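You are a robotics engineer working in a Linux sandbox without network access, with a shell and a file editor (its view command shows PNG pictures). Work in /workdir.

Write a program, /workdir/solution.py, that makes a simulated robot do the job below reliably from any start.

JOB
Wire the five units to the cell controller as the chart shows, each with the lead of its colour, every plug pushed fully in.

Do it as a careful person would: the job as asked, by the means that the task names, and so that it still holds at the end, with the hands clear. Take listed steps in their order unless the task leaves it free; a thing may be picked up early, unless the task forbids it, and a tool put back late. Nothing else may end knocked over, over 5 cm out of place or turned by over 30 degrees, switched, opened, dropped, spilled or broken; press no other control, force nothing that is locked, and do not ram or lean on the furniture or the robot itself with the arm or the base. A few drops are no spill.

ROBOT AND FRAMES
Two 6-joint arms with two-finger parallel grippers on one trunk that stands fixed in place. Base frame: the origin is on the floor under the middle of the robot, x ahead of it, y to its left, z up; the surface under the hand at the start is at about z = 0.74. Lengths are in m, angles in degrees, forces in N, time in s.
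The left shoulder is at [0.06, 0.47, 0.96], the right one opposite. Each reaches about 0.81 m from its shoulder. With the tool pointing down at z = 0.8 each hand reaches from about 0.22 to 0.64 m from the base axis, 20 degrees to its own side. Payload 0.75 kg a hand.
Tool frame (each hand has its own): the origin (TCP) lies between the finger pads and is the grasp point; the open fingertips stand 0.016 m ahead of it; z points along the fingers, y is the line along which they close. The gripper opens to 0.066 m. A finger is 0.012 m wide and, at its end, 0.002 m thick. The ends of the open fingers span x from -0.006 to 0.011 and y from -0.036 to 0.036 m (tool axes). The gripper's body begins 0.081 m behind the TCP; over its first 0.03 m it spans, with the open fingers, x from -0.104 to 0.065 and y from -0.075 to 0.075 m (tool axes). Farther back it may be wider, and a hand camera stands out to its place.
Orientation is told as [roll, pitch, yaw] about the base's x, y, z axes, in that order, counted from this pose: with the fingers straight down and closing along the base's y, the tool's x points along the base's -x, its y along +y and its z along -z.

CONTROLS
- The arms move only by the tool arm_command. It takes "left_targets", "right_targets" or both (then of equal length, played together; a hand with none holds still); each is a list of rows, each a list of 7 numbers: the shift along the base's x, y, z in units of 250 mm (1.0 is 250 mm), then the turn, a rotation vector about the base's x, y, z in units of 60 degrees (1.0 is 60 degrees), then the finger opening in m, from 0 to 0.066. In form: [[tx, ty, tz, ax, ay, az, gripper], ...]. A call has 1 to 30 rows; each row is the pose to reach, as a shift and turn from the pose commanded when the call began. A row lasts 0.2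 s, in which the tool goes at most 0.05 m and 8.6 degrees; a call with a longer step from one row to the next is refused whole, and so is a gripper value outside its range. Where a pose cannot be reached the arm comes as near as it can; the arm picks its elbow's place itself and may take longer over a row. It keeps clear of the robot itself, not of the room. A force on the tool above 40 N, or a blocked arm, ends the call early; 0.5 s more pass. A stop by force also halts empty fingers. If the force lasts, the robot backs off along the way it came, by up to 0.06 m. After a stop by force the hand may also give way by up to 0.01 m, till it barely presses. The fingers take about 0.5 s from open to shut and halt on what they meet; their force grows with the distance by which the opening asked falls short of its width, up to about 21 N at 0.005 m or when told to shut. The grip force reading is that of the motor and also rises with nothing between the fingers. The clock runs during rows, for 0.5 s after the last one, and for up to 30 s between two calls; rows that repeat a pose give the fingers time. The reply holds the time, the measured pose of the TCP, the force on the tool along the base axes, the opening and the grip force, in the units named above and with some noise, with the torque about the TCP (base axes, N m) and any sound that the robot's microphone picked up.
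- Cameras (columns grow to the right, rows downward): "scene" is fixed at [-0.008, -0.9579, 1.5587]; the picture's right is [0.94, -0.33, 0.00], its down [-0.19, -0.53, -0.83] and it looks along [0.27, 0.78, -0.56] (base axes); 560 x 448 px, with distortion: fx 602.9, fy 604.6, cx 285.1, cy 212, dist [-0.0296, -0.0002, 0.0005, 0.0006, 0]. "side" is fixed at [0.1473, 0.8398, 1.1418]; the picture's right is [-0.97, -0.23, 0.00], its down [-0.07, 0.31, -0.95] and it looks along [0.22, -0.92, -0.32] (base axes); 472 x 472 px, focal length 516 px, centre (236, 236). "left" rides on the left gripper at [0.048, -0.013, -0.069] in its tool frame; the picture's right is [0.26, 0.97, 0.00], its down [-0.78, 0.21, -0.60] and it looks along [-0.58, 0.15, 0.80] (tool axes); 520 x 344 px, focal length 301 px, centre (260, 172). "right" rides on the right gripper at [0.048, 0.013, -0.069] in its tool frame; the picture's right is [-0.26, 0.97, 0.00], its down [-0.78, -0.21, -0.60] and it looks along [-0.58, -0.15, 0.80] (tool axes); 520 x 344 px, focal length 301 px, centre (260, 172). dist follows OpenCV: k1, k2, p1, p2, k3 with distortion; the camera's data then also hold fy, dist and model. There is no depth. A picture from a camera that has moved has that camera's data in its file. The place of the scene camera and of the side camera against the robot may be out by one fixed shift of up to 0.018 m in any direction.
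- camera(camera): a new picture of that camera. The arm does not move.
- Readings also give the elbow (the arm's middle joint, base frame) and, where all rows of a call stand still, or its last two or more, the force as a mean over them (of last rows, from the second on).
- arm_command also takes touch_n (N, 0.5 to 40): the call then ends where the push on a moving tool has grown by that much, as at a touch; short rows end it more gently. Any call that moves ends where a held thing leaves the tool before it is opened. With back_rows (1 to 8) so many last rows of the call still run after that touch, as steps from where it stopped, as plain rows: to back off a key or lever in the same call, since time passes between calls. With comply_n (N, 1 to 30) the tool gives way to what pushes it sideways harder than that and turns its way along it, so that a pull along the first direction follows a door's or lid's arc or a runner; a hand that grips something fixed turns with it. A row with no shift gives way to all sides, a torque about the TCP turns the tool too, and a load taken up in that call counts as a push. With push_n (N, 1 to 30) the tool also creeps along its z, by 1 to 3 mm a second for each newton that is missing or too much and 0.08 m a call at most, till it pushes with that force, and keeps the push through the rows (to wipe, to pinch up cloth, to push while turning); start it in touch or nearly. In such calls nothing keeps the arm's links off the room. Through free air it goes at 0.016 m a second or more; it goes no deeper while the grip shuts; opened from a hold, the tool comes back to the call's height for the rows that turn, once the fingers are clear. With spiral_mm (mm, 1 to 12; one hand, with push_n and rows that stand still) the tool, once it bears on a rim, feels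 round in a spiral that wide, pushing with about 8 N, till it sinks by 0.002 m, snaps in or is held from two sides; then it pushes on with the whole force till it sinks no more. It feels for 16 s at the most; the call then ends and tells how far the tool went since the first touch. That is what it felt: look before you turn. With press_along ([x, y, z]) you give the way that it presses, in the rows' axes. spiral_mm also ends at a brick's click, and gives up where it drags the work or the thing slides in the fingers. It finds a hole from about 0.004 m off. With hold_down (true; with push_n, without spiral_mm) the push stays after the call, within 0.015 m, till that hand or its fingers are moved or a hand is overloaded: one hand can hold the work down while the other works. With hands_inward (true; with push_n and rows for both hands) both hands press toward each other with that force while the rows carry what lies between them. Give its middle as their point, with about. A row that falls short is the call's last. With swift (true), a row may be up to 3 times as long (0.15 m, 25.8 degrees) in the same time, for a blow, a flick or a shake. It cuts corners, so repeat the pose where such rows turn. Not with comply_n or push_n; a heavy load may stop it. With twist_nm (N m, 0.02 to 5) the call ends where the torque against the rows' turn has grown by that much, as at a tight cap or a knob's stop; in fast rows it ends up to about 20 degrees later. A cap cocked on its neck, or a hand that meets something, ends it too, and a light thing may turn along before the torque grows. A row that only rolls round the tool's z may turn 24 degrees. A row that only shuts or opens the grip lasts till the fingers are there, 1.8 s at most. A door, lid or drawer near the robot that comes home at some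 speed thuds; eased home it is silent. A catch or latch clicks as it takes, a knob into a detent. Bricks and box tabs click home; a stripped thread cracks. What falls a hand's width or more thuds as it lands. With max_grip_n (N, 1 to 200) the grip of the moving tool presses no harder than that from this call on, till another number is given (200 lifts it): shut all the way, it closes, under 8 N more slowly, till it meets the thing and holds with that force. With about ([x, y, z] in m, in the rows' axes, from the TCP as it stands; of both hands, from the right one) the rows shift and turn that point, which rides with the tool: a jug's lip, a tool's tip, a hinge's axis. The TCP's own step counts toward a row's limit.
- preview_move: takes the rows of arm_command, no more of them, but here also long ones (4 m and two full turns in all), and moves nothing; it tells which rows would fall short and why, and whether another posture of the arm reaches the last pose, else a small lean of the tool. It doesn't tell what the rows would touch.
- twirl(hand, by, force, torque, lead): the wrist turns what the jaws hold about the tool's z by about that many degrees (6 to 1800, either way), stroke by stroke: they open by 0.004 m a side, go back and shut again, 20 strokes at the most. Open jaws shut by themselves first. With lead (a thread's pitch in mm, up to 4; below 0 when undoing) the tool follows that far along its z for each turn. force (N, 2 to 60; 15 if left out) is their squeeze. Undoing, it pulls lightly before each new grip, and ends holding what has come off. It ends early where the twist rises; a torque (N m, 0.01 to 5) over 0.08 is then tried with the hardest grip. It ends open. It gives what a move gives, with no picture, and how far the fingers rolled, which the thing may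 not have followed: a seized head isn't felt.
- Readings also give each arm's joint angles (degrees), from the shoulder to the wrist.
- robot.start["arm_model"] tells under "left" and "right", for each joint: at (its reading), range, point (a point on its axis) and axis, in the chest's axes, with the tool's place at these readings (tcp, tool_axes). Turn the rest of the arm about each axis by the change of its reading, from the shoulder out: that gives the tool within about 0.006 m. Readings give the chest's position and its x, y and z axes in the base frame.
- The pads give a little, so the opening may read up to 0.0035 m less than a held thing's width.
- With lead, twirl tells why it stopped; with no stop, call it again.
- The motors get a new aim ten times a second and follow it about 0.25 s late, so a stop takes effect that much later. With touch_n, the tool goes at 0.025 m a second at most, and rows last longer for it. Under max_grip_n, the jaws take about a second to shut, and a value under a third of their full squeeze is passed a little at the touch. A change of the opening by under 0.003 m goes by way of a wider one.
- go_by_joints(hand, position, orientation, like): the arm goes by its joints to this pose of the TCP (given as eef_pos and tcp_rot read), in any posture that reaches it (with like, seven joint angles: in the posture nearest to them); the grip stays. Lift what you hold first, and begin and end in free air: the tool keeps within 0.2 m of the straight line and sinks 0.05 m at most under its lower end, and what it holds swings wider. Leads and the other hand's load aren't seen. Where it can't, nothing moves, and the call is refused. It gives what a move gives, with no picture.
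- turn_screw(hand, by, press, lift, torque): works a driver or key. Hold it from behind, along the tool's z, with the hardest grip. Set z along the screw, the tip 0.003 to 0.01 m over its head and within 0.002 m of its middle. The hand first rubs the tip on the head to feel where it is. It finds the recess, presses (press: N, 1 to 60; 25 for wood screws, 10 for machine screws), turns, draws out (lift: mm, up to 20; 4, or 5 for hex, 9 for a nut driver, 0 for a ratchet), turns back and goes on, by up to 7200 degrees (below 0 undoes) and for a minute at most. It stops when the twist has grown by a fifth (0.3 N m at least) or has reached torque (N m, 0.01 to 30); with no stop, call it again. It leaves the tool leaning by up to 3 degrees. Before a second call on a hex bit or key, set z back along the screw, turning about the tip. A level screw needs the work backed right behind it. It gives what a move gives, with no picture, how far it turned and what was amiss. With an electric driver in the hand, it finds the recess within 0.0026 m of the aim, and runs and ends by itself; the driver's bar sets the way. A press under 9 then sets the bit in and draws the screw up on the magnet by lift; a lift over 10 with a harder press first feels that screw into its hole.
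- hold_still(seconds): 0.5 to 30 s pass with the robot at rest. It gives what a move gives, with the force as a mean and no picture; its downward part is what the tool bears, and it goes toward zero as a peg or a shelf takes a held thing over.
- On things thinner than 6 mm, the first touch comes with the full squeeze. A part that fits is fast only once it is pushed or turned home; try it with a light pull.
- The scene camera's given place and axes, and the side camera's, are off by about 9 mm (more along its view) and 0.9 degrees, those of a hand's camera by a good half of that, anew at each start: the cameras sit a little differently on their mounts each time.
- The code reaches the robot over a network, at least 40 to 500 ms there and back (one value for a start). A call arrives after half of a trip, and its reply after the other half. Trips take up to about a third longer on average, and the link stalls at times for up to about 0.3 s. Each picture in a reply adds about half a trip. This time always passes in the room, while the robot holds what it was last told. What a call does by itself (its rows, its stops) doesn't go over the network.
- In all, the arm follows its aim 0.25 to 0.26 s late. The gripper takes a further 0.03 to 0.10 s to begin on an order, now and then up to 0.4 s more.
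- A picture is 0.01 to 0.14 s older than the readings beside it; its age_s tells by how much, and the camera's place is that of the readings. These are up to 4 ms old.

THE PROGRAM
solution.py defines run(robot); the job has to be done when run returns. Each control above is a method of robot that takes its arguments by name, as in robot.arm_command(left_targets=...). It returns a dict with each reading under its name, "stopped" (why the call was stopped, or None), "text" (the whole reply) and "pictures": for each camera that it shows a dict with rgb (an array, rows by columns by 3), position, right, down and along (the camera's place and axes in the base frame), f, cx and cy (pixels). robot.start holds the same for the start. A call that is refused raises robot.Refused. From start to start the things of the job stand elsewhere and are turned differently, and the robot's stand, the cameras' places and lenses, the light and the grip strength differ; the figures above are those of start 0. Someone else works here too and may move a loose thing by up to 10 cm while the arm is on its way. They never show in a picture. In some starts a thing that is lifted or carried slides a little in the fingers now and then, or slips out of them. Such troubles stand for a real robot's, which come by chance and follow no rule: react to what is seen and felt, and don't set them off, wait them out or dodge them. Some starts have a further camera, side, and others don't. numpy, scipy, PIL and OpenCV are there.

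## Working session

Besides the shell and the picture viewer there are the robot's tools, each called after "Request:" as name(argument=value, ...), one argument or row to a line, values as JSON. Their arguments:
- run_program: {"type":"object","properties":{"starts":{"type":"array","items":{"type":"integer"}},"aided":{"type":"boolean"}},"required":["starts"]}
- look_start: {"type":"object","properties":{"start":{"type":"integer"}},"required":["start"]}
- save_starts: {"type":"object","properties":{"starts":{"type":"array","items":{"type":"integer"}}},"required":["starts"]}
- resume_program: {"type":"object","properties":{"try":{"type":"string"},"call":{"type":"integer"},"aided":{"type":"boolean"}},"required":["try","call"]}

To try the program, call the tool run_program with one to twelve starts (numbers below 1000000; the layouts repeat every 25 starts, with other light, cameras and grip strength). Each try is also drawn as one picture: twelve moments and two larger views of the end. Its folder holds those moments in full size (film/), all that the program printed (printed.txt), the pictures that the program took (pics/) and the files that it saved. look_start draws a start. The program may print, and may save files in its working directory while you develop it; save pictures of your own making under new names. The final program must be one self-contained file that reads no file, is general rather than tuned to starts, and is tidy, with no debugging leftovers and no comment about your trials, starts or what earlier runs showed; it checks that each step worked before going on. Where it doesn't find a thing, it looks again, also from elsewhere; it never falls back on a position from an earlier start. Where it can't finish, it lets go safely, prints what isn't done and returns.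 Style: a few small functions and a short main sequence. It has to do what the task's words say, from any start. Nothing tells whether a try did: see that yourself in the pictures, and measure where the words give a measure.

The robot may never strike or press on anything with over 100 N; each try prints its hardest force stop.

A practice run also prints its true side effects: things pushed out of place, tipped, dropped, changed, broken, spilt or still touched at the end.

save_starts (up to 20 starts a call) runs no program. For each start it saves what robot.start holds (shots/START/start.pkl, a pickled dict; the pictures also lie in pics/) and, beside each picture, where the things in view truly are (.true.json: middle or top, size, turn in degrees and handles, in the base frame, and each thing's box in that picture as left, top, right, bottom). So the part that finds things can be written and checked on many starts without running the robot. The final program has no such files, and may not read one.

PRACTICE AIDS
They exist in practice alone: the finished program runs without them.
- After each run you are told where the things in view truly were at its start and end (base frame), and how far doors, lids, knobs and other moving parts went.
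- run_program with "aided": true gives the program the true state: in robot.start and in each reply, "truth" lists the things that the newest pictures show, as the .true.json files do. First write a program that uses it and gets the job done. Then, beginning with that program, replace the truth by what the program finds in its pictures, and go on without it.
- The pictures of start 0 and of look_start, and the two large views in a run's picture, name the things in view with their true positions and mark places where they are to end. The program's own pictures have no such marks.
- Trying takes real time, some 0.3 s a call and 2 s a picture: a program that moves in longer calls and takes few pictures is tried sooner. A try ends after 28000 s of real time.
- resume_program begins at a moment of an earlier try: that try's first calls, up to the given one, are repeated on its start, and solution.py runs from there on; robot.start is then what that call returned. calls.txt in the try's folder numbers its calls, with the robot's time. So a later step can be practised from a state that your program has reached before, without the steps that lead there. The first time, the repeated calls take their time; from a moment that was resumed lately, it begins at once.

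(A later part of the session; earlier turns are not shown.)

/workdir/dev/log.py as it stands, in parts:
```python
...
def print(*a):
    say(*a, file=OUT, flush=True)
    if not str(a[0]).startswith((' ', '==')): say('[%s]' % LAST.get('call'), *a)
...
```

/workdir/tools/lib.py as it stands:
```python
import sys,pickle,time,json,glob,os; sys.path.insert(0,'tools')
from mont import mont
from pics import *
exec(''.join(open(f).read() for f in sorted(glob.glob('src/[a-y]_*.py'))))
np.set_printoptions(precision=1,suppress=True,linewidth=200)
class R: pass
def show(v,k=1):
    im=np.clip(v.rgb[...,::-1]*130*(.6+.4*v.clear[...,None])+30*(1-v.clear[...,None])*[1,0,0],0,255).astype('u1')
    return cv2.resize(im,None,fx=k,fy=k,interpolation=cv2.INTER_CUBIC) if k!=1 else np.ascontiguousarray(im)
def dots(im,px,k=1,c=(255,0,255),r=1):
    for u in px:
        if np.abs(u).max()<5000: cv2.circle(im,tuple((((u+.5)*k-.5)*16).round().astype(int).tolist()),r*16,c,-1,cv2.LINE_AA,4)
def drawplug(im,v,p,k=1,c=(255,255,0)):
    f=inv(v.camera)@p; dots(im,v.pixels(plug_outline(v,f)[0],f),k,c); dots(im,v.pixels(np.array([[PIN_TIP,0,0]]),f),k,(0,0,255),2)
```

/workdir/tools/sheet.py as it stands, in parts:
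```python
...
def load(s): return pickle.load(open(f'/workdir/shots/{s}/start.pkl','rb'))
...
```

Request:
run_program(
  starts=[101,102,103,108,110,111,112,117],
  aided=true,
)

```text
start 101: the program ran to its end; ended at 635 s after 449 calls; force stops 1, the hardest at 40 N; side effects: none; picture: runs/016_start101/film.png
truly, at the start (base frame, m): blue lead middle [0.27, 0.347, 0.743]; blue plug middle [0.391, 0.408, 0.747], turned -78.0 degrees; blue plug middle [0.406, 0.339, 0.747], turned -78.0 degrees; red lead middle [0.292, 0.141, 0.744]; red plug middle [0.412, 0.207, 0.747], turned -71.0 degrees; red plug middle [0.428, 0.139, 0.747], turned -74.0 degrees; black lead middle [0.27, 0.053, 0.743]; black plug middle [0.406, 0.043, 0.747], turned -104.0 degrees; black plug middle [0.384, -0.023, 0.747], turned -110.0 degrees; yellow lead middle [0.332, 0.003, 0.743]; yellow plug middle [0.467, -0.029, 0.747], turned -116.0 degrees; yellow plug middle [0.432, -0.089, 0.747], turned -118.0 degrees; green lead middle [0.323, -0.169, 0.743]; green plug middle [0.458, -0.187, 0.747], turned -113.0 degrees; green plug middle [0.431, -0.252, 0.747], turned -113.0 degrees; wiring chart middle [0.711, 0.029, 0.873], turned -99.0 degrees
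truly, at the end (base frame, m): blue lead middle [0.365, -0.028, 0.757]; blue plug middle [0.48, 0.105, 0.781], turned -91.0 degrees; blue plug middle [0.48, -0.17, 0.781], turned -90.0 degrees; red lead middle [0.356, 0.243, 0.756]; red plug middle [0.481, 0.35, 0.782], turned -90.0 degrees; red plug middle [0.48, 0.155, 0.781], turned -90.0 degrees; black lead middle [0.398, -0.125, 0.762]; black plug middle [0.48, 0.005, 0.782], turned -91.0 degrees; black plug middle [0.48, -0.32, 0.781], turned -91.0 degrees; yellow lead middle [0.401, 0.08, 0.765]; yellow plug middle [0.481, 0.244, 0.782], turned -88.0 degrees; yellow plug middle [0.48, 0.056, 0.782], turned -92.0 degrees; green lead middle [0.353, -0.177, 0.754]; green plug middle [0.48, -0.095, 0.781], turned -90.0 degrees; green plug middle [0.48, -0.245, 0.781], turned -89.0 degrees
[163] STOP stopped in row 3 (right hand): the force on the tool passed its limit at 40 N (the readings are from after the stop); the commanded pose is now the measured one
[448] CHECKED 0 [] {'24 V': 9.8, 'OUT 1': 9.4, 'IN 2': 10.0, 'STOP': 9.3, 'LAMP': 9.6, 'OUT 3': 9.5, 'HORN': 10.0, 'SUPPLY': 10.0, 'IN 1': 9.5, 'DOOR': 9.4}
sim s 635 calls 449 real s 1337 cpu 146

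start 102: the program ran to its end; ended at 2150 s after 1459 calls; force stops 1, the hardest at 40 N; side effects: none; picture: runs/016_start102/film.png
truly, at the start (base frame, m): blue lead middle [0.273, 0.205, 0.743]; blue plug middle [0.378, 0.292, 0.747], turned -64.0 degrees; blue plug middle [0.407, 0.227, 0.747], turned -66.0 degrees; red lead middle [0.298, 0.117, 0.744]; red plug middle [0.446, 0.175, 0.747], turned -79.0 degrees; red plug middle [0.406, 0.101, 0.747], turned -69.0 degrees; black lead middle [0.35, 0.016, 0.743]; black plug middle [0.484, 0.029, 0.747], turned -91.0 degrees; black plug middle [0.477, -0.038, 0.747], turned -104.0 degrees; yellow lead middle [0.321, -0.187, 0.743]; yellow plug middle [0.456, -0.167, 0.747], turned -97.0 degrees; yellow plug middle [0.448, -0.236, 0.747], turned -97.0 degrees; green lead middle [0.302, -0.386, 0.743]; green plug middle [0.422, -0.32, 0.747], turned -76.0 degrees; green plug middle [0.438, -0.388, 0.747], turned -76.0 degrees
truly, at the end (base frame, m): blue lead middle [0.431, -0.068, 0.762]; blue plug middle [0.531, 0.055, 0.781], turned -90.0 degrees; blue plug middle [0.53, -0.22, 0.781], turned 7.0 degrees; red lead middle [0.449, -0.035, 0.758]; red plug middle [0.411, 0.023, 0.748], turned -169.0 degrees; red plug middle [0.53, 0.104, 0.782], turned -87.0 degrees; black lead middle [0.438, -0.183, 0.759]; black plug middle [0.531, -0.045, 0.782], turned -91.0 degrees; black plug middle [0.531, -0.37, 0.782], turned -91.0 degrees; yellow lead middle [0.405, 0.093, 0.757]; yellow plug middle [0.531, 0.195, 0.782], turned -90.0 degrees; yellow plug middle [0.53, 0.006, 0.782], turned -92.0 degrees; green lead middle [0.403, -0.214, 0.753]; green plug middle [0.53, -0.145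, 0.781], turned -89.0 degrees; green plug middle [0.53, -0.295, 0.781], turned -89.0 degrees
[152] STOP stopped in row 3 (right hand): the force on the tool passed its limit at 40 N (the readings are from after the stop); the commanded pose is now the measured one
[410] Trying again: the blue plug could not be gripped
[479] Trying again: no loose plug was found
[507] Trying again: no loose plug was found
[535] Trying again: no loose plug was found
[563] Trying again: no loose plug was found
[591] Trying again: no loose plug was found
[619] Trying again: no loose plug was found
[647] Trying again: no loose plug was found
[675] Trying again: no loose plug was found
[703] Trying again: no loose plug was found
[731] Trying again: no loose plug was found
[759] Trying again: no loose plug was found
[787] Trying again: no loose plug was found
[815] Trying again: no loose plug was found
[843] Trying again: no loose plug was found
[871] Trying again: no loose plug was found
[899] Trying again: no loose plug was found
[927] Trying again: no loose plug was found
[955] Trying again: no loose plug was found
[983] Trying again: no loose plug was found
[1011] Trying again: no loose plug was found
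[1039] Trying again: no loose plug was found
[1067] Trying again: no loose plug was found
[1095] Trying again: no loose plug was found
[1123] Trying again: no loose plug was found
[1151] Trying again: no loose plug was found
[1179] Trying again: no loose plug was found
[1207] Trying again: no loose plug was found
[1235] Trying again: no loose plug was found
[1263] Trying again: no loose plug was found
[1291] Trying again: no loose plug was found
[1319] Trying again: no loose plug was found
[1347] Trying again: no loose plug was found
[1375] Trying again: no loose plug was found
[1403] Trying again: no loose plug was found
[1431] Trying again: no loose plug was found
[1459] Trying again: no loose plug was found
[1459] Not done: no plug is fully in at SUPPLY
sim s 2150 calls 1459 real s 3400 cpu 419

start 103: the program ran to its end; ended at 787 s after 513 calls; force stops 1, the hardest at 40 N; side effects: none; picture: runs/016_start103/film.png
truly, at the start (base frame, m): blue lead middle [0.31, 0.21, 0.744]; blue plug middle [0.429, 0.275, 0.747], turned -76.0 degrees; blue plug middle [0.447, 0.207, 0.747], turned -78.0 degrees; red lead middle [0.336, 0.151, 0.743]; red plug middle [0.468, 0.116, 0.747], turned -120.0 degrees; red plug middle [0.432, 0.055, 0.747], turned -119.0 degrees; black lead middle [0.385, -0.117, 0.744]; black plug middle [0.499, -0.047, 0.747], turned -71.0 degrees; black plug middle [0.521, -0.113, 0.747], turned -71.0 degrees; yellow lead middle [0.275, -0.107, 0.742]; yellow plug middle [0.406, -0.07, 0.747], turned -89.0 degrees; yellow plug middle [0.407, -0.14, 0.747], turned -89.0 degrees; green lead middle [0.337, -0.448, 0.743]; green plug middle [0.422, -0.341, 0.747], turned -53.0 degrees; green plug middle [0.464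, -0.397, 0.747], turned -53.0 degrees; wiring chart middle [0.76, 0.036, 0.873], turned -82.0 degrees
truly, at the end (base frame, m): blue lead middle [0.415, -0.134, 0.759]; blue plug middle [0.53, 0.005, 0.782], turned -90.0 degrees; blue plug middle [0.53, -0.27, 0.781], turned -90.0 degrees; red lead middle [0.41, 0.143, 0.754]; red plug middle [0.53, 0.25, 0.781], turned -91.0 degrees; red plug middle [0.53, 0.054, 0.782], turned -87.0 degrees; black lead middle [0.442, -0.249, 0.766]; black plug middle [0.53, -0.095, 0.781], turned 73.0 degrees; black plug middle [0.531, -0.42, 0.781], turned -136.0 degrees; yellow lead middle [0.427, 0.103, 0.759]; yellow plug middle [0.53, 0.146, 0.782], turned -92.0 degrees; yellow plug middle [0.53, -0.045, 0.781], turned -91.0 degrees; green lead middle [0.403, -0.263, 0.754]; green plug middle [0.53, -0.195, 0.781], turned -90.0 degrees; green plug middle [0.53, -0.345, 0.781], turned -89.0 degrees
[73] STOP stopped in row 3 (left hand): the force on the tool passed its limit at 40 N (the readings are from after the stop); the commanded pose is now the measured one
[229] Trying again: the black plug is not where it was
[237] Trying again: the black plug is not where it was
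[248] Trying again: the black plug is not where it was
[258] Trying again: the black plug is not where it was
[486] CHECKED 0 [] {'24 V': 9.9, 'STOP': 10.0, 'IN 2': 9.8, 'OUT 3': 9.5, 'LAMP': 9.4, 'HORN': 10.0, 'SUPPLY': 9.7, 'IN 1': 10.0, 'DOOR': 9.7, 'OUT 1': 8.5}
[512] CHECKED 0 [] {'24 V': 9.9, 'STOP': 9.7, 'IN 2': 9.7, 'OUT 3': 9.6, 'LAMP': 9.5, 'HORN': 10.0, 'SUPPLY': 9.8, 'IN 1': 10.0, 'DOOR': 9.7, 'OUT 1': 9.4}
sim s 787 calls 513 real s 1635 cpu 189

start 108: the program ran to its end; ended at 969 s after 376 calls; force stops 0; side effects: none; picture: runs/016_start108/film.png
truly, at the start (base frame, m): blue lead middle [0.312, 0.369, 0.743]; blue plug middle [0.447, 0.351, 0.747], turned -113.0 degrees; blue plug middle [0.42, 0.286, 0.747], turned -113.0 degrees; red lead middle [0.298, 0.202, 0.743]; red plug middle [0.431, 0.232, 0.747], turned -92.0 degrees; red plug middle [0.429, 0.162, 0.747], turned -92.0 degrees; black lead middle [0.374, 0.095, 0.743]; black plug middle [0.517, 0.108, 0.747], turned -120.0 degrees; black plug middle [0.482, 0.047, 0.747], turned -120.0 degrees; yellow lead middle [0.376, -0.086, 0.743]; yellow plug middle [0.489, -0.009, 0.747], turned -70.0 degrees; yellow plug middle [0.513, -0.075, 0.747], turned -71.0 degrees; green lead middle [0.361, -0.205, 0.743]; green plug middle [0.496, -0.184, 0.747], turned -96.0 degrees; green plug middle [0.488, -0.254, 0.747], turned -96.0 degrees
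truly, at the end (base frame, m): blue lead middle [0.312, 0.369, 0.743]; blue plug middle [0.447, 0.351, 0.747], turned -113.0 degrees; blue plug middle [0.42, 0.286, 0.747], turned -113.0 degrees; red lead middle [0.298, 0.202, 0.743]; red plug middle [0.431, 0.232, 0.747], turned -92.0 degrees; red plug middle [0.429, 0.162, 0.747], turned -92.0 degrees; black lead middle [0.374, 0.095, 0.743]; black plug middle [0.517, 0.108, 0.747], turned -120.0 degrees; black plug middle [0.482, 0.047, 0.747], turned -120.0 degrees; yellow lead middle [0.345, -0.08, 0.744]; yellow plug middle [0.489, -0.009, 0.747], turned -70.0 degrees; yellow plug middle [0.342, -0.02, 0.749], turned -65.0 degrees; green lead middle [0.403, -0.185, 0.757]; green plug middle [0.53, -0.095, 0.781], turned -89.0 degrees; green plug middle [0.53, -0.245, 0.781], turned -89.0 degrees
ng again: the black plug is not where it was
[139] Trying again: the black plug is not where it was
[143] Trying again: the yellow plug is not where it was
[147] Trying again: the yellow plug is not where it was
[155] Trying again: the yellow plug is not where it was
[163] Trying again: the yellow plug is not where it was
[171] Trying again: the black plug is not where it was
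[173] Trying again: the black plug is out of reach
[177] Trying again: the black plug is not where it was
[179] Trying again: the black plug is out of reach
[183] Trying again: the red plug is not where it was
[187] Trying again: the red plug is not where it was
[191] Trying again: the red plug is not where it was
[195] Trying again: the red plug is not where it was
[199] Trying again: the yellow plug is out of reach
[207] Trying again: the yellow plug is out of reach
[215] Trying again: the yellow plug is out of reach
[221] Trying again: the blue plug is not where it was
[227] Trying again: the blue plug is not where it was
[233] Trying again: the blue plug is not where it was
[239] Trying again: the blue plug is not where it was
[243] Trying again: the red plug is not where it was
[247] Trying again: the red plug is not where it was
[251] Trying again: the red plug is not where it was
[255] Trying again: the red plug is not where it was
[261] Trying again: the blue plug is not where it was
[267] Trying again: the blue plug is not where it was
[273] Trying again: the blue plug is not where it was
[279] Trying again: the blue plug is not where it was
[285] Trying again: the yellow plug is not where it was
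[293] Trying again: the yellow plug is not where it was
[301] Trying again: the yellow plug is not where it was
[309] Trying again: the yellow plug is not where it was
[319] Trying again: the black plug is not where it was
[325] Trying again: the black plug is not where it was
[331] Trying again: the black plug is not where it was
[341] Trying again: the black plug is not where it was
[349] Trying again: the black plug is not where it was
[353] Trying again: the black plug is not where it was
[357] Trying again: the black plug is not where it was
[361] Trying again: the black plug is not where it was
[367] Trying again: the red plug is not where it was
[371] Trying again: the red plug is not where it was
[375] Trying again: the red plug is not where it was
[375] Not done: no plug is fully in at SUPPLY, STOP, 24 V, IN 1, IN 2, OUT 1, DOOR, HORN
sim s 969 calls 376 real s 1496 cpu 380

start 110: the program ran to its end; ended at 1202 s after 725 calls; force stops 0; side effects: none; picture: runs/016_start110/film.png
truly, at the start (base frame, m): blue lead middle [0.278, 0.19, 0.744]; blue plug middle [0.355, 0.307, 0.747], turned -51.0 degrees; blue plug middle [0.401, 0.242, 0.748], turned -42.0 degrees; red lead middle [0.357, 0.128, 0.743]; red plug middle [0.489, 0.166, 0.747], turned -89.0 degrees; red plug middle [0.489, 0.096, 0.747], turned -89.0 degrees; black lead middle [0.364, -0.001, 0.743]; black plug middle [0.5, 0.008, 0.747], turned -101.0 degrees; black plug middle [0.486, -0.061, 0.747], turned -101.0 degrees; yellow lead middle [0.378, -0.167, 0.746]; yellow plug middle [0.512, -0.182, 0.747], turned -113.0 degrees; yellow plug middle [0.485, -0.246, 0.747], turned -113.0 degrees; green lead middle [0.286, -0.257, 0.743]; green plug middle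 [0.42, -0.232, 0.747], turned -94.0 degrees; green plug middle [0.415, -0.301, 0.747], turned -94.0 degrees
truly, at the end (base frame, m): blue lead middle [0.417, -0.072, 0.755]; blue plug middle [0.53, 0.055, 0.781], turned -91.0 degrees; blue plug middle [0.531, -0.22, 0.781], turned -90.0 degrees; red lead middle [0.423, 0.159, 0.76]; red plug middle [0.531, 0.3, 0.782], turned -90.0 degrees; red plug middle [0.53, 0.105, 0.782], turned -90.0 degrees; black lead middle [0.468, -0.213, 0.756]; black plug middle [0.53, -0.045, 0.782], turned -91.0 degrees; black plug middle [0.529, -0.37, 0.783], turned -90.0 degrees; yellow lead middle [0.427, 0.076, 0.761]; yellow plug middle [0.53, 0.196, 0.782], turned -92.0 degrees; yellow plug middle [0.53, 0.004, 0.782], turned -88.0 degrees; green lead middle [0.447, -0.152, 0.766]; green plug middle [0.53, -0.146, 0.781], turned -88.0 degrees; green plug middle [0.53, -0.295, 0.781], turned -91.0 degrees
[558] Trying again: the black plug did not go into HORN
[699] CHECKED 0 [] {'24 V': 9.2, 'OUT 1': 9.5, 'OUT 3': 9.7, 'IN 2': 9.5, 'STOP': 10.0, 'LAMP': 10.0, 'SUPPLY': 10.0, 'HORN': 10.0, 'IN 1': 8.7, 'DOOR': 10.0}
[724] CHECKED 0 [] {'24 V': 9.4, 'OUT 1': 9.7, 'OUT 3': 9.8, 'IN 2': 9.7, 'STOP': 9.1, 'LAMP': 10.0, 'SUPPLY': 10.0, 'HORN': 10.0, 'IN 1': 9.7, 'DOOR': 10.0}
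sim s 1202 calls 725 real s 2317 cpu 311

start 111: the program ran to its end; ended at 846 s after 509 calls; force stops 3, the hardest at 40 N; side effects: none; picture: runs/016_start111/film.png
truly, at the start (base frame, m): blue lead middle [0.301, 0.22, 0.743]; blue plug middle [0.436, 0.199, 0.747], turned -114.0 degrees; blue plug middle [0.407, 0.135, 0.747], turned -114.0 degrees; red lead middle [0.379, 0.127, 0.743]; red plug middle [0.515, 0.136, 0.747], turned -101.0 degrees; red plug middle [0.502, 0.067, 0.747], turned -101.0 degrees; black lead middle [0.332, -0.12, 0.743]; black plug middle [0.461, -0.075, 0.747], turned -86.0 degrees; black plug middle [0.466, -0.145, 0.747], turned -86.0 degrees; yellow lead middle [0.379, -0.26, 0.743]; yellow plug middle [0.515, -0.251, 0.747], turned -101.0 degrees; yellow plug middle [0.501, -0.319, 0.747], turned -101.0 degrees; green lead middle [0.309, -0.401, 0.743]; green plug middle [0.436, -0.351, 0.747], turned -84.0 degrees; green plug middle [0.444, -0.421, 0.747], turned -84.0 degrees; wiring chart middle [0.769, -0.096, 0.873], turned -82.0 degrees
truly, at the end (base frame, m): blue lead middle [0.415, -0.182, 0.758]; blue plug middle [0.531, -0.045, 0.782], turned -91.0 degrees; blue plug middle [0.53, -0.32, 0.781], turned -89.0 degrees; red lead middle [0.407, 0.085, 0.756]; red plug middle [0.53, 0.2, 0.781], turned -90.0 degrees; red plug middle [0.53, 0.006, 0.781], turned -94.0 degrees; black lead middle [0.425, -0.306, 0.759]; black plug middle [0.53, -0.145, 0.781], turned -89.0 degrees; black plug middle [0.53, -0.47, 0.781], turned -90.0 degrees; yellow lead middle [0.406, 0.001, 0.754]; yellow plug middle [0.531, 0.095, 0.782], turned -90.0 degrees; yellow plug middle [0.53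, -0.095, 0.781], turned -89.0 degrees; green lead middle [0.403, -0.331, 0.754]; green plug middle [0.53, -0.245, 0.781], turned -90.0 degrees; green plug middle [0.53, -0.395, 0.781], turned -90.0 degrees
[408] STOP stopped in row 5 (left hand): the force on the tool passed its limit at 40 N (the readings are from after the stop); the commanded pose is now the measured one
[410] STOP stopped in row 3 (left hand): the force on the tool passed its limit at 40 N (the readings are from after the stop); the commanded pose is now the measured one
[424] STOP stopped in row 3 (left hand): the force on the tool passed its limit at 40 N (the readings are from after the stop); the commanded pose is now the measured one
[508] CHECKED 0 [] {'24 V': 9.1, 'OUT 1': 9.3, 'IN 2': 9.4, 'STOP': 9.2, 'LAMP': 9.6, 'OUT 3': 8.9, 'HORN': 10.0, 'IN 1': 10.0, 'DOOR': 9.5, 'SUPPLY': 10.0}
sim s 846 calls 509 real s 1539 cpu 186

start 112: the program ran to its end; ended at 950 s after 537 calls; force stops 2, the hardest at 52 N; side effects: none; picture: runs/016_start112/film.png
truly, at the start (base frame, m): blue lead middle [0.338, 0.42, 0.743]; blue plug middle [0.474, 0.421, 0.747], turned -105.0 degrees; blue plug middle [0.456, 0.353, 0.747], turned -105.0 degrees; red lead middle [0.304, 0.102, 0.743]; red plug middle [0.418, 0.177, 0.747], turned -72.0 degrees; red plug middle [0.44, 0.11, 0.747], turned -72.0 degrees; black lead middle [0.326, -0.015, 0.743]; black plug middle [0.447, 0.048, 0.747], turned -77.0 degrees; black plug middle [0.461, -0.019, 0.747], turned -81.0 degrees; yellow lead middle [0.306, -0.106, 0.743]; yellow plug middle [0.441, -0.118, 0.747], turned -107.0 degrees; yellow plug middle [0.418, -0.183, 0.747], turned -110.0 degrees; green lead middle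 [0.294, -0.26, 0.743]; green plug middle [0.428, -0.287, 0.747], turned -116.0 degrees; green plug middle [0.396, -0.35, 0.747], turned -116.0 degrees
truly, at the end (base frame, m): blue lead middle [0.366, -0.024, 0.757]; blue plug middle [0.48, 0.105, 0.781], turned -90.0 degrees; blue plug middle [0.481, -0.17, 0.781], turned -90.0 degrees; red lead middle [0.356, 0.246, 0.755]; red plug middle [0.48, 0.35, 0.781], turned -90.0 degrees; red plug middle [0.48, 0.155, 0.781], turned -91.0 degrees; black lead middle [0.399, -0.124, 0.762]; black plug middle [0.481, 0.005, 0.782], turned -91.0 degrees; black plug middle [0.48, -0.319, 0.781], turned -91.0 degrees; yellow lead middle [0.402, 0.079, 0.764]; yellow plug middle [0.48, 0.245, 0.781], turned -90.0 degrees; yellow plug middle [0.48, 0.055, 0.782], turned -89.0 degrees; green lead middle [0.353, -0.163, 0.753]; green plug middle [0.48, -0.095, 0.781], turned -89.0 degrees; green plug middle [0.481, -0.245, 0.781], turned -90.0 degrees
[410] STOP stopped in row 1 (left hand): the force on the tool passed its limit at 40 N (the readings are from after the stop); the commanded pose is now the measured one
[412] STOP stopped in row 1 (left hand): the force on the tool passed its limit at 52 N (the readings are from after the stop); the commanded pose is now the measured one
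[413] Trying again: the blue plug could not be gripped
[415] Trying again: the blue plug is out of reach
[417] Trying again: the blue plug is out of reach
[419] Trying again: the blue plug is out of reach
[511] CHECKED 0 [] {'SUPPLY': 9.7, '24 V': 9.9, 'OUT 1': 10.0, 'IN 2': 10.0, 'STOP': 8.6, 'OUT 3': 9.1, 'LAMP': 9.6, 'HORN': 10.0, 'DOOR': 9.9, 'IN 1': 9.8}
[536] CHECKED 0 [] {'SUPPLY': 9.6, '24 V': 9.9, 'OUT 1': 10.0, 'IN 2': 9.8, 'STOP': 9.0, 'OUT 3': 9.2, 'LAMP': 9.9, 'HORN': 10.0, 'DOOR': 10.0, 'IN 1': 9.7}
sim s 950 calls 537 real s 1694 cpu 175

start 117: the program ran to its end; ended at 1237 s after 645 calls; force stops 0; side effects: none; picture: runs/016_start117/film.png
truly, at the start (base frame, m): blue lead middle [0.358, 0.41, 0.743]; blue plug middle [0.484, 0.459, 0.747], turned -82.0 degrees; blue plug middle [0.493, 0.389, 0.747], turned -85.0 degrees; red lead middle [0.353, 0.329, 0.743]; red plug middle [0.487, 0.296, 0.747], turned -118.0 degrees; red plug middle [0.452, 0.236, 0.747], turned -119.0 degrees; black lead middle [0.377, 0.047, 0.743]; black plug middle [0.499, 0.11, 0.747], turned -78.0 degrees; black plug middle [0.513, 0.041, 0.747], turned -78.0 degrees; yellow lead middle [0.32, 0.014, 0.743]; yellow plug middle [0.455, -0.006, 0.747], turned -107.0 degrees; yellow plug middle [0.427, -0.069, 0.747], turned -115.0 degrees; green lead middle [0.345, -0.112, 0.743]; green plug middle [0.472, -0.16, 0.747], turned -125.0 degrees; green plug middle [0.431, -0.217, 0.747], turned -126.0 degrees; wiring chart middle [0.749, -0.012, 0.873], turned -98.0 degrees
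truly, at the end (base frame, m): blue lead middle [0.443, 0.063, 0.764]; blue plug middle [0.53, 0.155, 0.782], turned -91.0 degrees; blue plug middle [0.53, -0.12, 0.781], turned -155.0 degrees; red lead middle [0.447, 0.244, 0.763]; red plug middle [0.531, 0.4, 0.782], turned 87.0 degrees; red plug middle [0.53, 0.205, 0.781], turned -91.0 degrees; black lead middle [0.426, -0.103, 0.759]; black plug middle [0.53, 0.055, 0.782], turned -89.0 degrees; black plug middle [0.451, -0.261, 0.751], turned -107.0 degrees; yellow lead middle [0.434, 0.146, 0.758]; yellow plug middle [0.531, 0.295, 0.782], turned -90.0 degrees; yellow plug middle [0.531, 0.105, 0.782], turned -90.0 degrees; green lead middle [0.403, -0.127, 0.754]; green plug middle [0.53, -0.045, 0.781], turned -89.0 degrees; green plug middle [0.53, -0.195, 0.781], turned -90.0 degrees
[382] Trying again: the black plug did not go into HORN
[386] Trying again: the black plug is not where it was
[420] Trying again: the black plug is out of reach
[422] Trying again: the black plug is out of reach
[585] Trying again: the black plug is out of reach
[587] Trying again: the black plug is out of reach
[589] Trying again: the black plug is out of reach
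[591] Trying again: the black plug is out of reach
[593] Trying again: the black plug is out of reach
[595] Trying again: the black plug is out of reach
[597] Trying again: the black plug is out of reach
[599] Trying again: the black plug is out of reach
[601] Trying again: the black plug is out of reach
[603] Trying again: the black plug is out of reach
[605] Trying again: the black plug is out of reach
[607] Trying again: the black plug is out of reach
[609] Trying again: the black plug is out of reach
[611] Trying again: the black plug is out of reach
[613] Trying again: the black plug is out of reach
[615] Trying again: the black plug is out of reach
[617] Trying again: the black plug is out of reach
[619] Trying again: the black plug is out of reach
[621] Trying again: the black plug is out of reach
[623] Trying again: the black plug is out of reach
[625] Trying again: the black plug is out of reach
[627] Trying again: the black plug is out of reach
[629] Trying again: the black plug is out of reach
[631] Trying again: the black plug is out of reach
[633] Trying again: the black plug is out of reach
[635] Trying again: the black plug is out of reach
[637] Trying again: the black plug is out of reach
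[639] Trying again: the black plug is out of reach
[641] Trying again: the black plug is out of reach
[643] Trying again: the black plug is out of reach
[645] Trying again: the black plug is out of reach
[645] Not done: no plug is fully in at HORN
sim s 1237 calls 645 real s 2336 cpu 289
```

```bash
cd /workdir; grep -v -E "^   (File|Trace|  |raise|Trouble|solution|~)" runs/016_start108/log.txt | grep -v "     move\|     grip" | cut -c1-220 | sed -n 1,110p
```

```text
 look 0 l call 3 seen 5 corr [ -3.7 -13.7   0.5   1.5  -0.3   2.7] w 66.0
 look 1 r call 6 seen 7 corr [ 1.4 -9.9  2.   1.3  0.8  0.3] w 66.2
== read_chart t=19 call 6
== next_job t=47 call 14
 look 5 l call 17 seen 1 corr [ 0.9  3.6 -3.   1.6 -0.1  1.2] w 66.0
   survey red (-109 241 0) 0.79 (-111 172 -1) 0.64
   survey blue (-94 362 -20) 0.78 (-121 295 -20) 0.76
   survey black (-24 124 -28) 0.79
 look 6 r call 19 seen 4 corr [ 0.5  0.1 -0.3  0.1 -0.3 -0.1] w 66.2
   survey red (-116 132 -1) 0.76
   survey yellow (-32 -104 22) 0.71
   survey green (-57 -283 -6) 0.75 (-49 -213 -3) 0.66
 look 7 l call 21 seen 0 corr [-0.7 -0.1  0.3 -0.2  0.  -0.1] w 66.0
   survey red (-137 236 -1) 0.73 (-141 168 -2) 0.56
   survey yellow (-90 15 19) 0.50 (-19 267 86) 0.48 (-71 -40 17) 0.46
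   survey blue (-147 289 -22) 0.66
   survey black (-60 121 -29) 0.78 (-94 65 -29) 0.65
== order ('green', 'black', 'yellow', 'blue', 'red')
== job STOP 0.08499999999999999 loose red(-109 241 0) red(-116 132 -1) yel(-32 -104 22) yel(-90 15 19) gre(-57 -283 -6) gre(-49 -213 -3) blu(-94 362 -20) blu(-121 295 -20) bla(-24 124 -28) bla(-60 121 -29)
== put_aside t=65 call 21 ('yellow', [-91.0, 15.0, 19.0]) STOP 5
== pick t=65 call 21 left ('yellow', [-91.0, 15.0, 19.0]) 24 0
 look 8 l call 23 seen 2 corr [ 7.1  6.4 -9.7 -0.4  1.  -1.2] w 31.9
   lying yellow [-90.7  15.2   7.5   0.    0.   19. ] tip [-68.   23.1   7.5] 0.00 d [ 0. -0.  0.  0.  0.  0.] [0.489, -0.009, 0.747] -70.0 90
Trying again: the yellow plug is not where it was
   ^^^^^^^^^^^^^^^^^^^^^^^^^^^^^^^^^^^^^^^^^^^^^^^^^^^^^
   <run_path>.Trouble: the yellow plug is not where it was
   
== recover t=76 call 23
== next_job t=76 call 23
 look 9 l call 25 seen 3 corr [ 2.3  1.   2.2 -0.  -0.8  0.2] w 66.1
   survey red (-108 240 0) 0.77 (-110 172 -2) 0.61
   survey blue (-93 359 -20) 0.76 (-119 293 -20) 0.71
   survey black (-25 124 -28) 0.78 (-59 67 -29) 0.77
 look 10 r call 27 seen 4 corr [ 0.1 -0.1  0.  -0.  -0.  -0. ] w 66.2
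   survey red (-116 132 -1) 0.74
   survey yellow (-32 -104 22) 0.72
   survey green (-57 -283 -6) 0.76 (-49 -213 -3) 0.66
 look 11 l call 29 seen 0 corr [ 0.  -0.4 -0.2  0.   0.2 -0.2] w 66.1
   survey red (-130 237 -2) 0.72 (-135 171 -3) 0.53
   survey yellow (-67 -38 18) 0.46 (-85 17 18) 0.46
   survey blue (-139 290 -22) 0.62
   survey black (-55 123 -30) 0.74 (-89 68 -32) 0.69
== job LAMP None loose red(-108 240 0) red(-116 132 -1) yel(-32 -104 22) yel(-67 -38 18) gre(-57 -283 -6) gre(-49 -213 -3) blu(-93 359 -20) blu(-119 293 -20) bla(-25 124 -28) bla(-59 67 -29)
== pick t=92 call 29 right ('green', [-57.0, -284.0, -6.0]) 24 0
 look 12 r call 31 seen 1 corr [-1.2 -0.8 -1.6  0.   0.4  0.1] w 31.8
   lying green [ -55.7 -284.2    7.    -0.8    1.1   -6.9] tip [ -31.8 -287.1    6.5] 0.82 d [ 1.6 -0.2 -0.5 -0.9  1.1 -0.7] [0.488, -0.254, 0.747] -96.0 90
 look 13 r call 35 seen 0 corr [0. 0. 0. 0. 0. 0.] w 32.0
   lying green [ -55.7 -284.     7.     0.1    1.2   -6.4] tip [ -31.9 -286.7    6.5] 0.90 d [-0.1  0.2 -0.5 -0.   1.2  0.5] [0.488, -0.254, 0.747] -96.0 90
 look 14 r call 41 seen 0 corr [0. 0. 0. 0. 0. 0.] w 13.6
   held green [ -69.5 -282.6   44.1   -0.6    2.1   -8.1] tip [ -45.7 -286.    43.2] 0.80 d [ 0.4 -0.4  0.2 -1.   2.1 -1.3] [0.474, -0.252, 0.784] -97.0 90
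== plug_in t=115 call 41 right LAMP 24 0
 look 15 r call 43 seen 0 corr [0. 0. 0. 0. 0. 0.] w 13.6
   held green [ -65.8 -275.3   48.1   -0.3    1.6   -0.1] tip [ -41.8 -275.4   47.5] 0.78 d [-0.4  0.1  0.3 -0.1  0.9 -0.3] [0.478, -0.245, 0.788] -89.0 91
== enter t=118 call 43 right LAMP 0 (0, 0)
 look 16 r call 45 seen 0 corr [0. 0. 0. 0. 0. 0.] w 13.6
   held green [ -42.  -275.8   43.9   -0.1   -0.1    0.2] tip [ -18.  -275.7   43.9] 0.77 d [-0.4  0.1  0.3  0.1  0.2  0.1] [0.502, -0.246, 0.783] -88.0 93
 look 17 r call 48 seen 0 corr [0. 0. 0. 0. 0. 0.] w 13.6
   held green [ -30.6 -274.9   40.5   -0.2   -0.    -0.2] tip [  -6.6 -275.    40.5] 0.77 d [-0.2 -0.   0.1 -0.2 -0.2 -0.1] [0.514, -0.245, 0.78] -89.0 93
 look 18 r call 51 seen 0 corr [0. 0. 0. 0. 0. 0.] w 13.6
   held green [ -19.3 -275.6   41.5   -0.3    0.6   -0.2] tip [   4.7 -275.7   41.3] 0.77 d [-0.1  0.   0.1 -0.3  0.5 -0.2] [0.525, -0.246, 0.781] -89.0 92
== push_home t=129 call 51 right LAMP 0
 SOUND heard snap
   probe pushed [0.53, -0.246, 0.781] -88.0 93
   probe relaxed [0.53, -0.245, 0.781] -88.0 93
   probe opened [0.53, -0.245, 0.781] -89.0 92
   probe away [0.53, -0.245, 0.781] -89.0 92
== next_job t=139 call 61
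 look 23 r call 63 seen 6 corr [ 0.  -0.3  0.4  0.2 -0.2 -0.1] w 66.2
   survey red (-113 202 -1) 0.75 (-116 132 -1) 0.74
   survey yellow (-32 -103 17) 0.69 (-56 -37 24) 0.64
   survey green (-51 -214 -3) 0.65
   survey blue (-125 257 -22) 0.74 (-98 322 -23) 0.72
   survey black (-62 16 -29) 0.83
== job IN 2 -0.10375330632449553 loose red(-113 202 -1) red(-116 132 -1) yel(-32 -103 17) yel(-56 -37 24) gre(-51 -214 -3) blu(-125 257 -22) blu(-98 322 -23) bla(-62 16 -29) bla(-25 124 -28)
== put_aside t=143 call 63 ('yellow', [-32.0, -104.0, 17.0]) IN 2 -6
== pick t=143 call 63 right ('yellow', [-32.0, -104.0, 17.0]) 24 0
 look 24 r call 65 seen 2 corr [-0.6  0.4 -0.4  0.1 -0.   0. ] w 31.8
   lying yellow [ -30.9 -104.2    7.1   -0.8    0.6   13.2] tip [ -7.5 -98.7   6.8] 0.91 d [ 1.  -0.8 -0.4 -0.7  0.7 -3.8] [0.513, -0.074, 0.747] -76.0 90
 look 25 r call 69 seen 0 corr [-0.2 -0.  -0.1 -0.  -0.1  0. ] w 31.9
   lying yellow [ -31.1 -104.3    7.2    0.3    1.2   13.7] tip [ -7.8 -98.6   6.7] 0.91 d [-0.2 -0.  -0.3  0.4  1.2  0.4] [0.513, -0.074, 0.747] -76.0 90
 look 26 r call 75 seen 0 corr [-0.  -0.1 -0.1 -0.1 -0.  -0. ] w 13.9
   held yellow [ -46.4 -108.9   39.4   -1.1    2.2   12.3] tip [ -23.  -103.8   38.4] 0.75 d [-0.8 -0.2 -0.5 -0.5  2.1 -1.2] [0.497, -0.079, 0.78] -77.0 90
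== set_down t=170 call 75 right yellow [-210.   -61.8    7.5    0.     0.     0. ]
 look 27 r call 77 seen 2 corr [ 0.  -0.3  0.1  0.  -0.1 -0. ] w 13.9
   held yellow [-207.5  -58.6   44.     0.    -0.6   -0.7] tip [-183.6  -58.9   44.3] 0.74 d [-0.3 -0.   0.2 -0.5  0.9 -0.5] [0.337, -0.028, 0.784] -89.0 93
== next_job t=182 call 82
 look 28 r call 84 seen 4 corr [ 0.1  0.  -0.2  0.  -0.   0. ] w 65.8
   survey red (-116 132 -1) 0.79
   survey green (-51 -213 -7) 0.65
== job OUT 3 None loose red(-116 132 -1) red(-113 202 -1) yel(-56 -37 24) yel(-210 -61 0) gre(-51 -213 -7) blu(-125 257 -22) blu(-98 322 -23) bla(-62 16 -29) bla(-25 124 -28)
== pick t=186 call 84 right ('green', [-51.0, -213.0, -7.0]) 24 0
 look 29 r call 86 seen 0 corr [0. 0. 0. 0. 0. 0.] w 32.2
   lying green [ -49.7 -213.9    7.1   -0.3    1.1  -10.3] tip [ -26.1 -218.2    6.6] 0.89 d [ 1.5 -0.5 -0.4 -0.3  1.1 -3. ] [0.494, -0.184, 0.747] -101.0 90
 look 30 r call 90 seen 0 corr [0. 0. 0. 0. 0. 0.] w 32.1
   lying green [ -50.1 -213.9    7.     0.4    1.3  -10.7] tip [ -26.6 -218.4    6.4] 0.86 d [-0.4 -0.  -0.5  0.3  1.3 -0.4] [0.494, -0.184, 0.747] -101.0 90
 look 31 r call 95 seen 0 corr [0. 0. 0. 0. 0. 0.] w 13.9
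   held green [ -63.7 -209.2   42.5   -0.4    1.5  -12.3] tip [ -40.3 -214.3   41.9] 0.72 d [ 0.5 -0.4 -0.3 -0.9  1.7 -1.4] [0.48, -0.179, 0.783] -101.0 90
== plug_in t=207 call 95 right OUT 3 24 0
 look 32 r call 97 seen 0 corr [0. 0. 0. 0. 0. 0.] w 13.9
   held green [ -67.3 -128.    46.9   -0.7    1.3   -0.5] tip [ -43.3 -128.2   46.4] 0.74 d [-0.2  0.   0.2 -0.4  0.5 -0.3] [0.476, -0.098, 0.787] -89.0 91
== enter t=210 call 97 right OUT 3 0 (0, 0)
 look 33 r call 99 seen 1 corr [ 0.4  0.  -0.2 -0.   0.  -0. ] w 13.9
   held green [ -42.5 -123.8   43.4   -0.3    0.5   -0.1] tip [ -18.5 -123.9   43.1] 0.76 d [-0.4  0.1  0.3 -0.3  0.3 -0.1] [0.501, -0.093, 0.784] -89.0 92
 look 34 r call 102 seen 0 corr [-0.1 -0.1  0.   0.1  0.  -0. ] w 13.9
   held green [ -29.6 -125.    43.     0.2    0.1   -0. ] tip [  -5.6 -125.    42.9] 0.75 d [-0.3  0.   0.2  0.2  0.3 -0.1] [0.514, -0.095, 0.783] -88.0 93
 look 35 r call 105 seen 0 corr [-0.6  0.   0.2 -0.  -0.1  0.1] w 13.9
   held green [ -19.3 -125.9   41.6   -0.2    0.9    0.1] tip [   4.7 -125.9   41.2] 0.73 d [-0.2  0.   0.1 -0.1  0.8  0.1] [0.525, -0.096, 0.782] -88.0 91
== push_home t=221 call 105 right OUT 3 0
 SOUND heard snap
   probe pushed [0.53, -0.096, 0.781] -88.0 92
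```

```bash
cd /workdir; for r in 101 102 103 110 111 112 117; do grep -h "probe" runs/016_start$r/log.txt | awk '{gsub(/[\[,]/,"",$3); v=$3; if (v>0.5) v-=0.05; printf "%s %.3f\n",$2,v}'; done | sort | uniq -c
```

```text
      1 away 0.476
      3 away 0.479
     51 away 0.480
     18 away 0.481
      1 opened 0.476
      3 opened 0.479
     50 opened 0.480
     19 opened 0.481
      1 pushed 0.476
      5 pushed 0.479
     48 pushed 0.480
     19 pushed 0.481
      1 relaxed 0.476
      3 relaxed 0.479
     49 relaxed 0.480
     20 relaxed 0.481
```

```bash
cd /workdir; python tools/sl.py 016_start108 0-7; python - <<'E'
import pickle,numpy as np
np.set_printoptions(precision=4,suppress=True,linewidth=200)
log=pickle.load(open('runs/016_start108/log.pkl','rb'))
for e in log['views'][:8]: print(e['n'],e['arm'],e['seen'],e['state'][:4])
E
```

```text
0 left ['STOP', '24 V', 'IN 1', 'IN 2', 'OUT 1'] [0.556  0.047  0.7395 0.076 ]
1 right ['STOP', 'DOOR', 'LAMP', 'HORN', 'OUT 1', 'OUT 2', 'OUT 3'] [ 0.5448  0.0291  0.7397 -0.0024]
2 right [] [ 0.5448  0.0291  0.7397 -0.0024]
3 left [] [0.556  0.047  0.7395 0.076 ]
4 right [] [ 0.5448  0.0291  0.7397 -0.0024]
5 left ['IN 1'] [0.5594 0.0515 0.7399 0.0927]
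6 right ['DOOR', 'LAMP', 'OUT 2', 'OUT 3'] [0.545  0.0302 0.7395 0.0007]
7 left [] [0.5597 0.0517 0.7401 0.0937]
```

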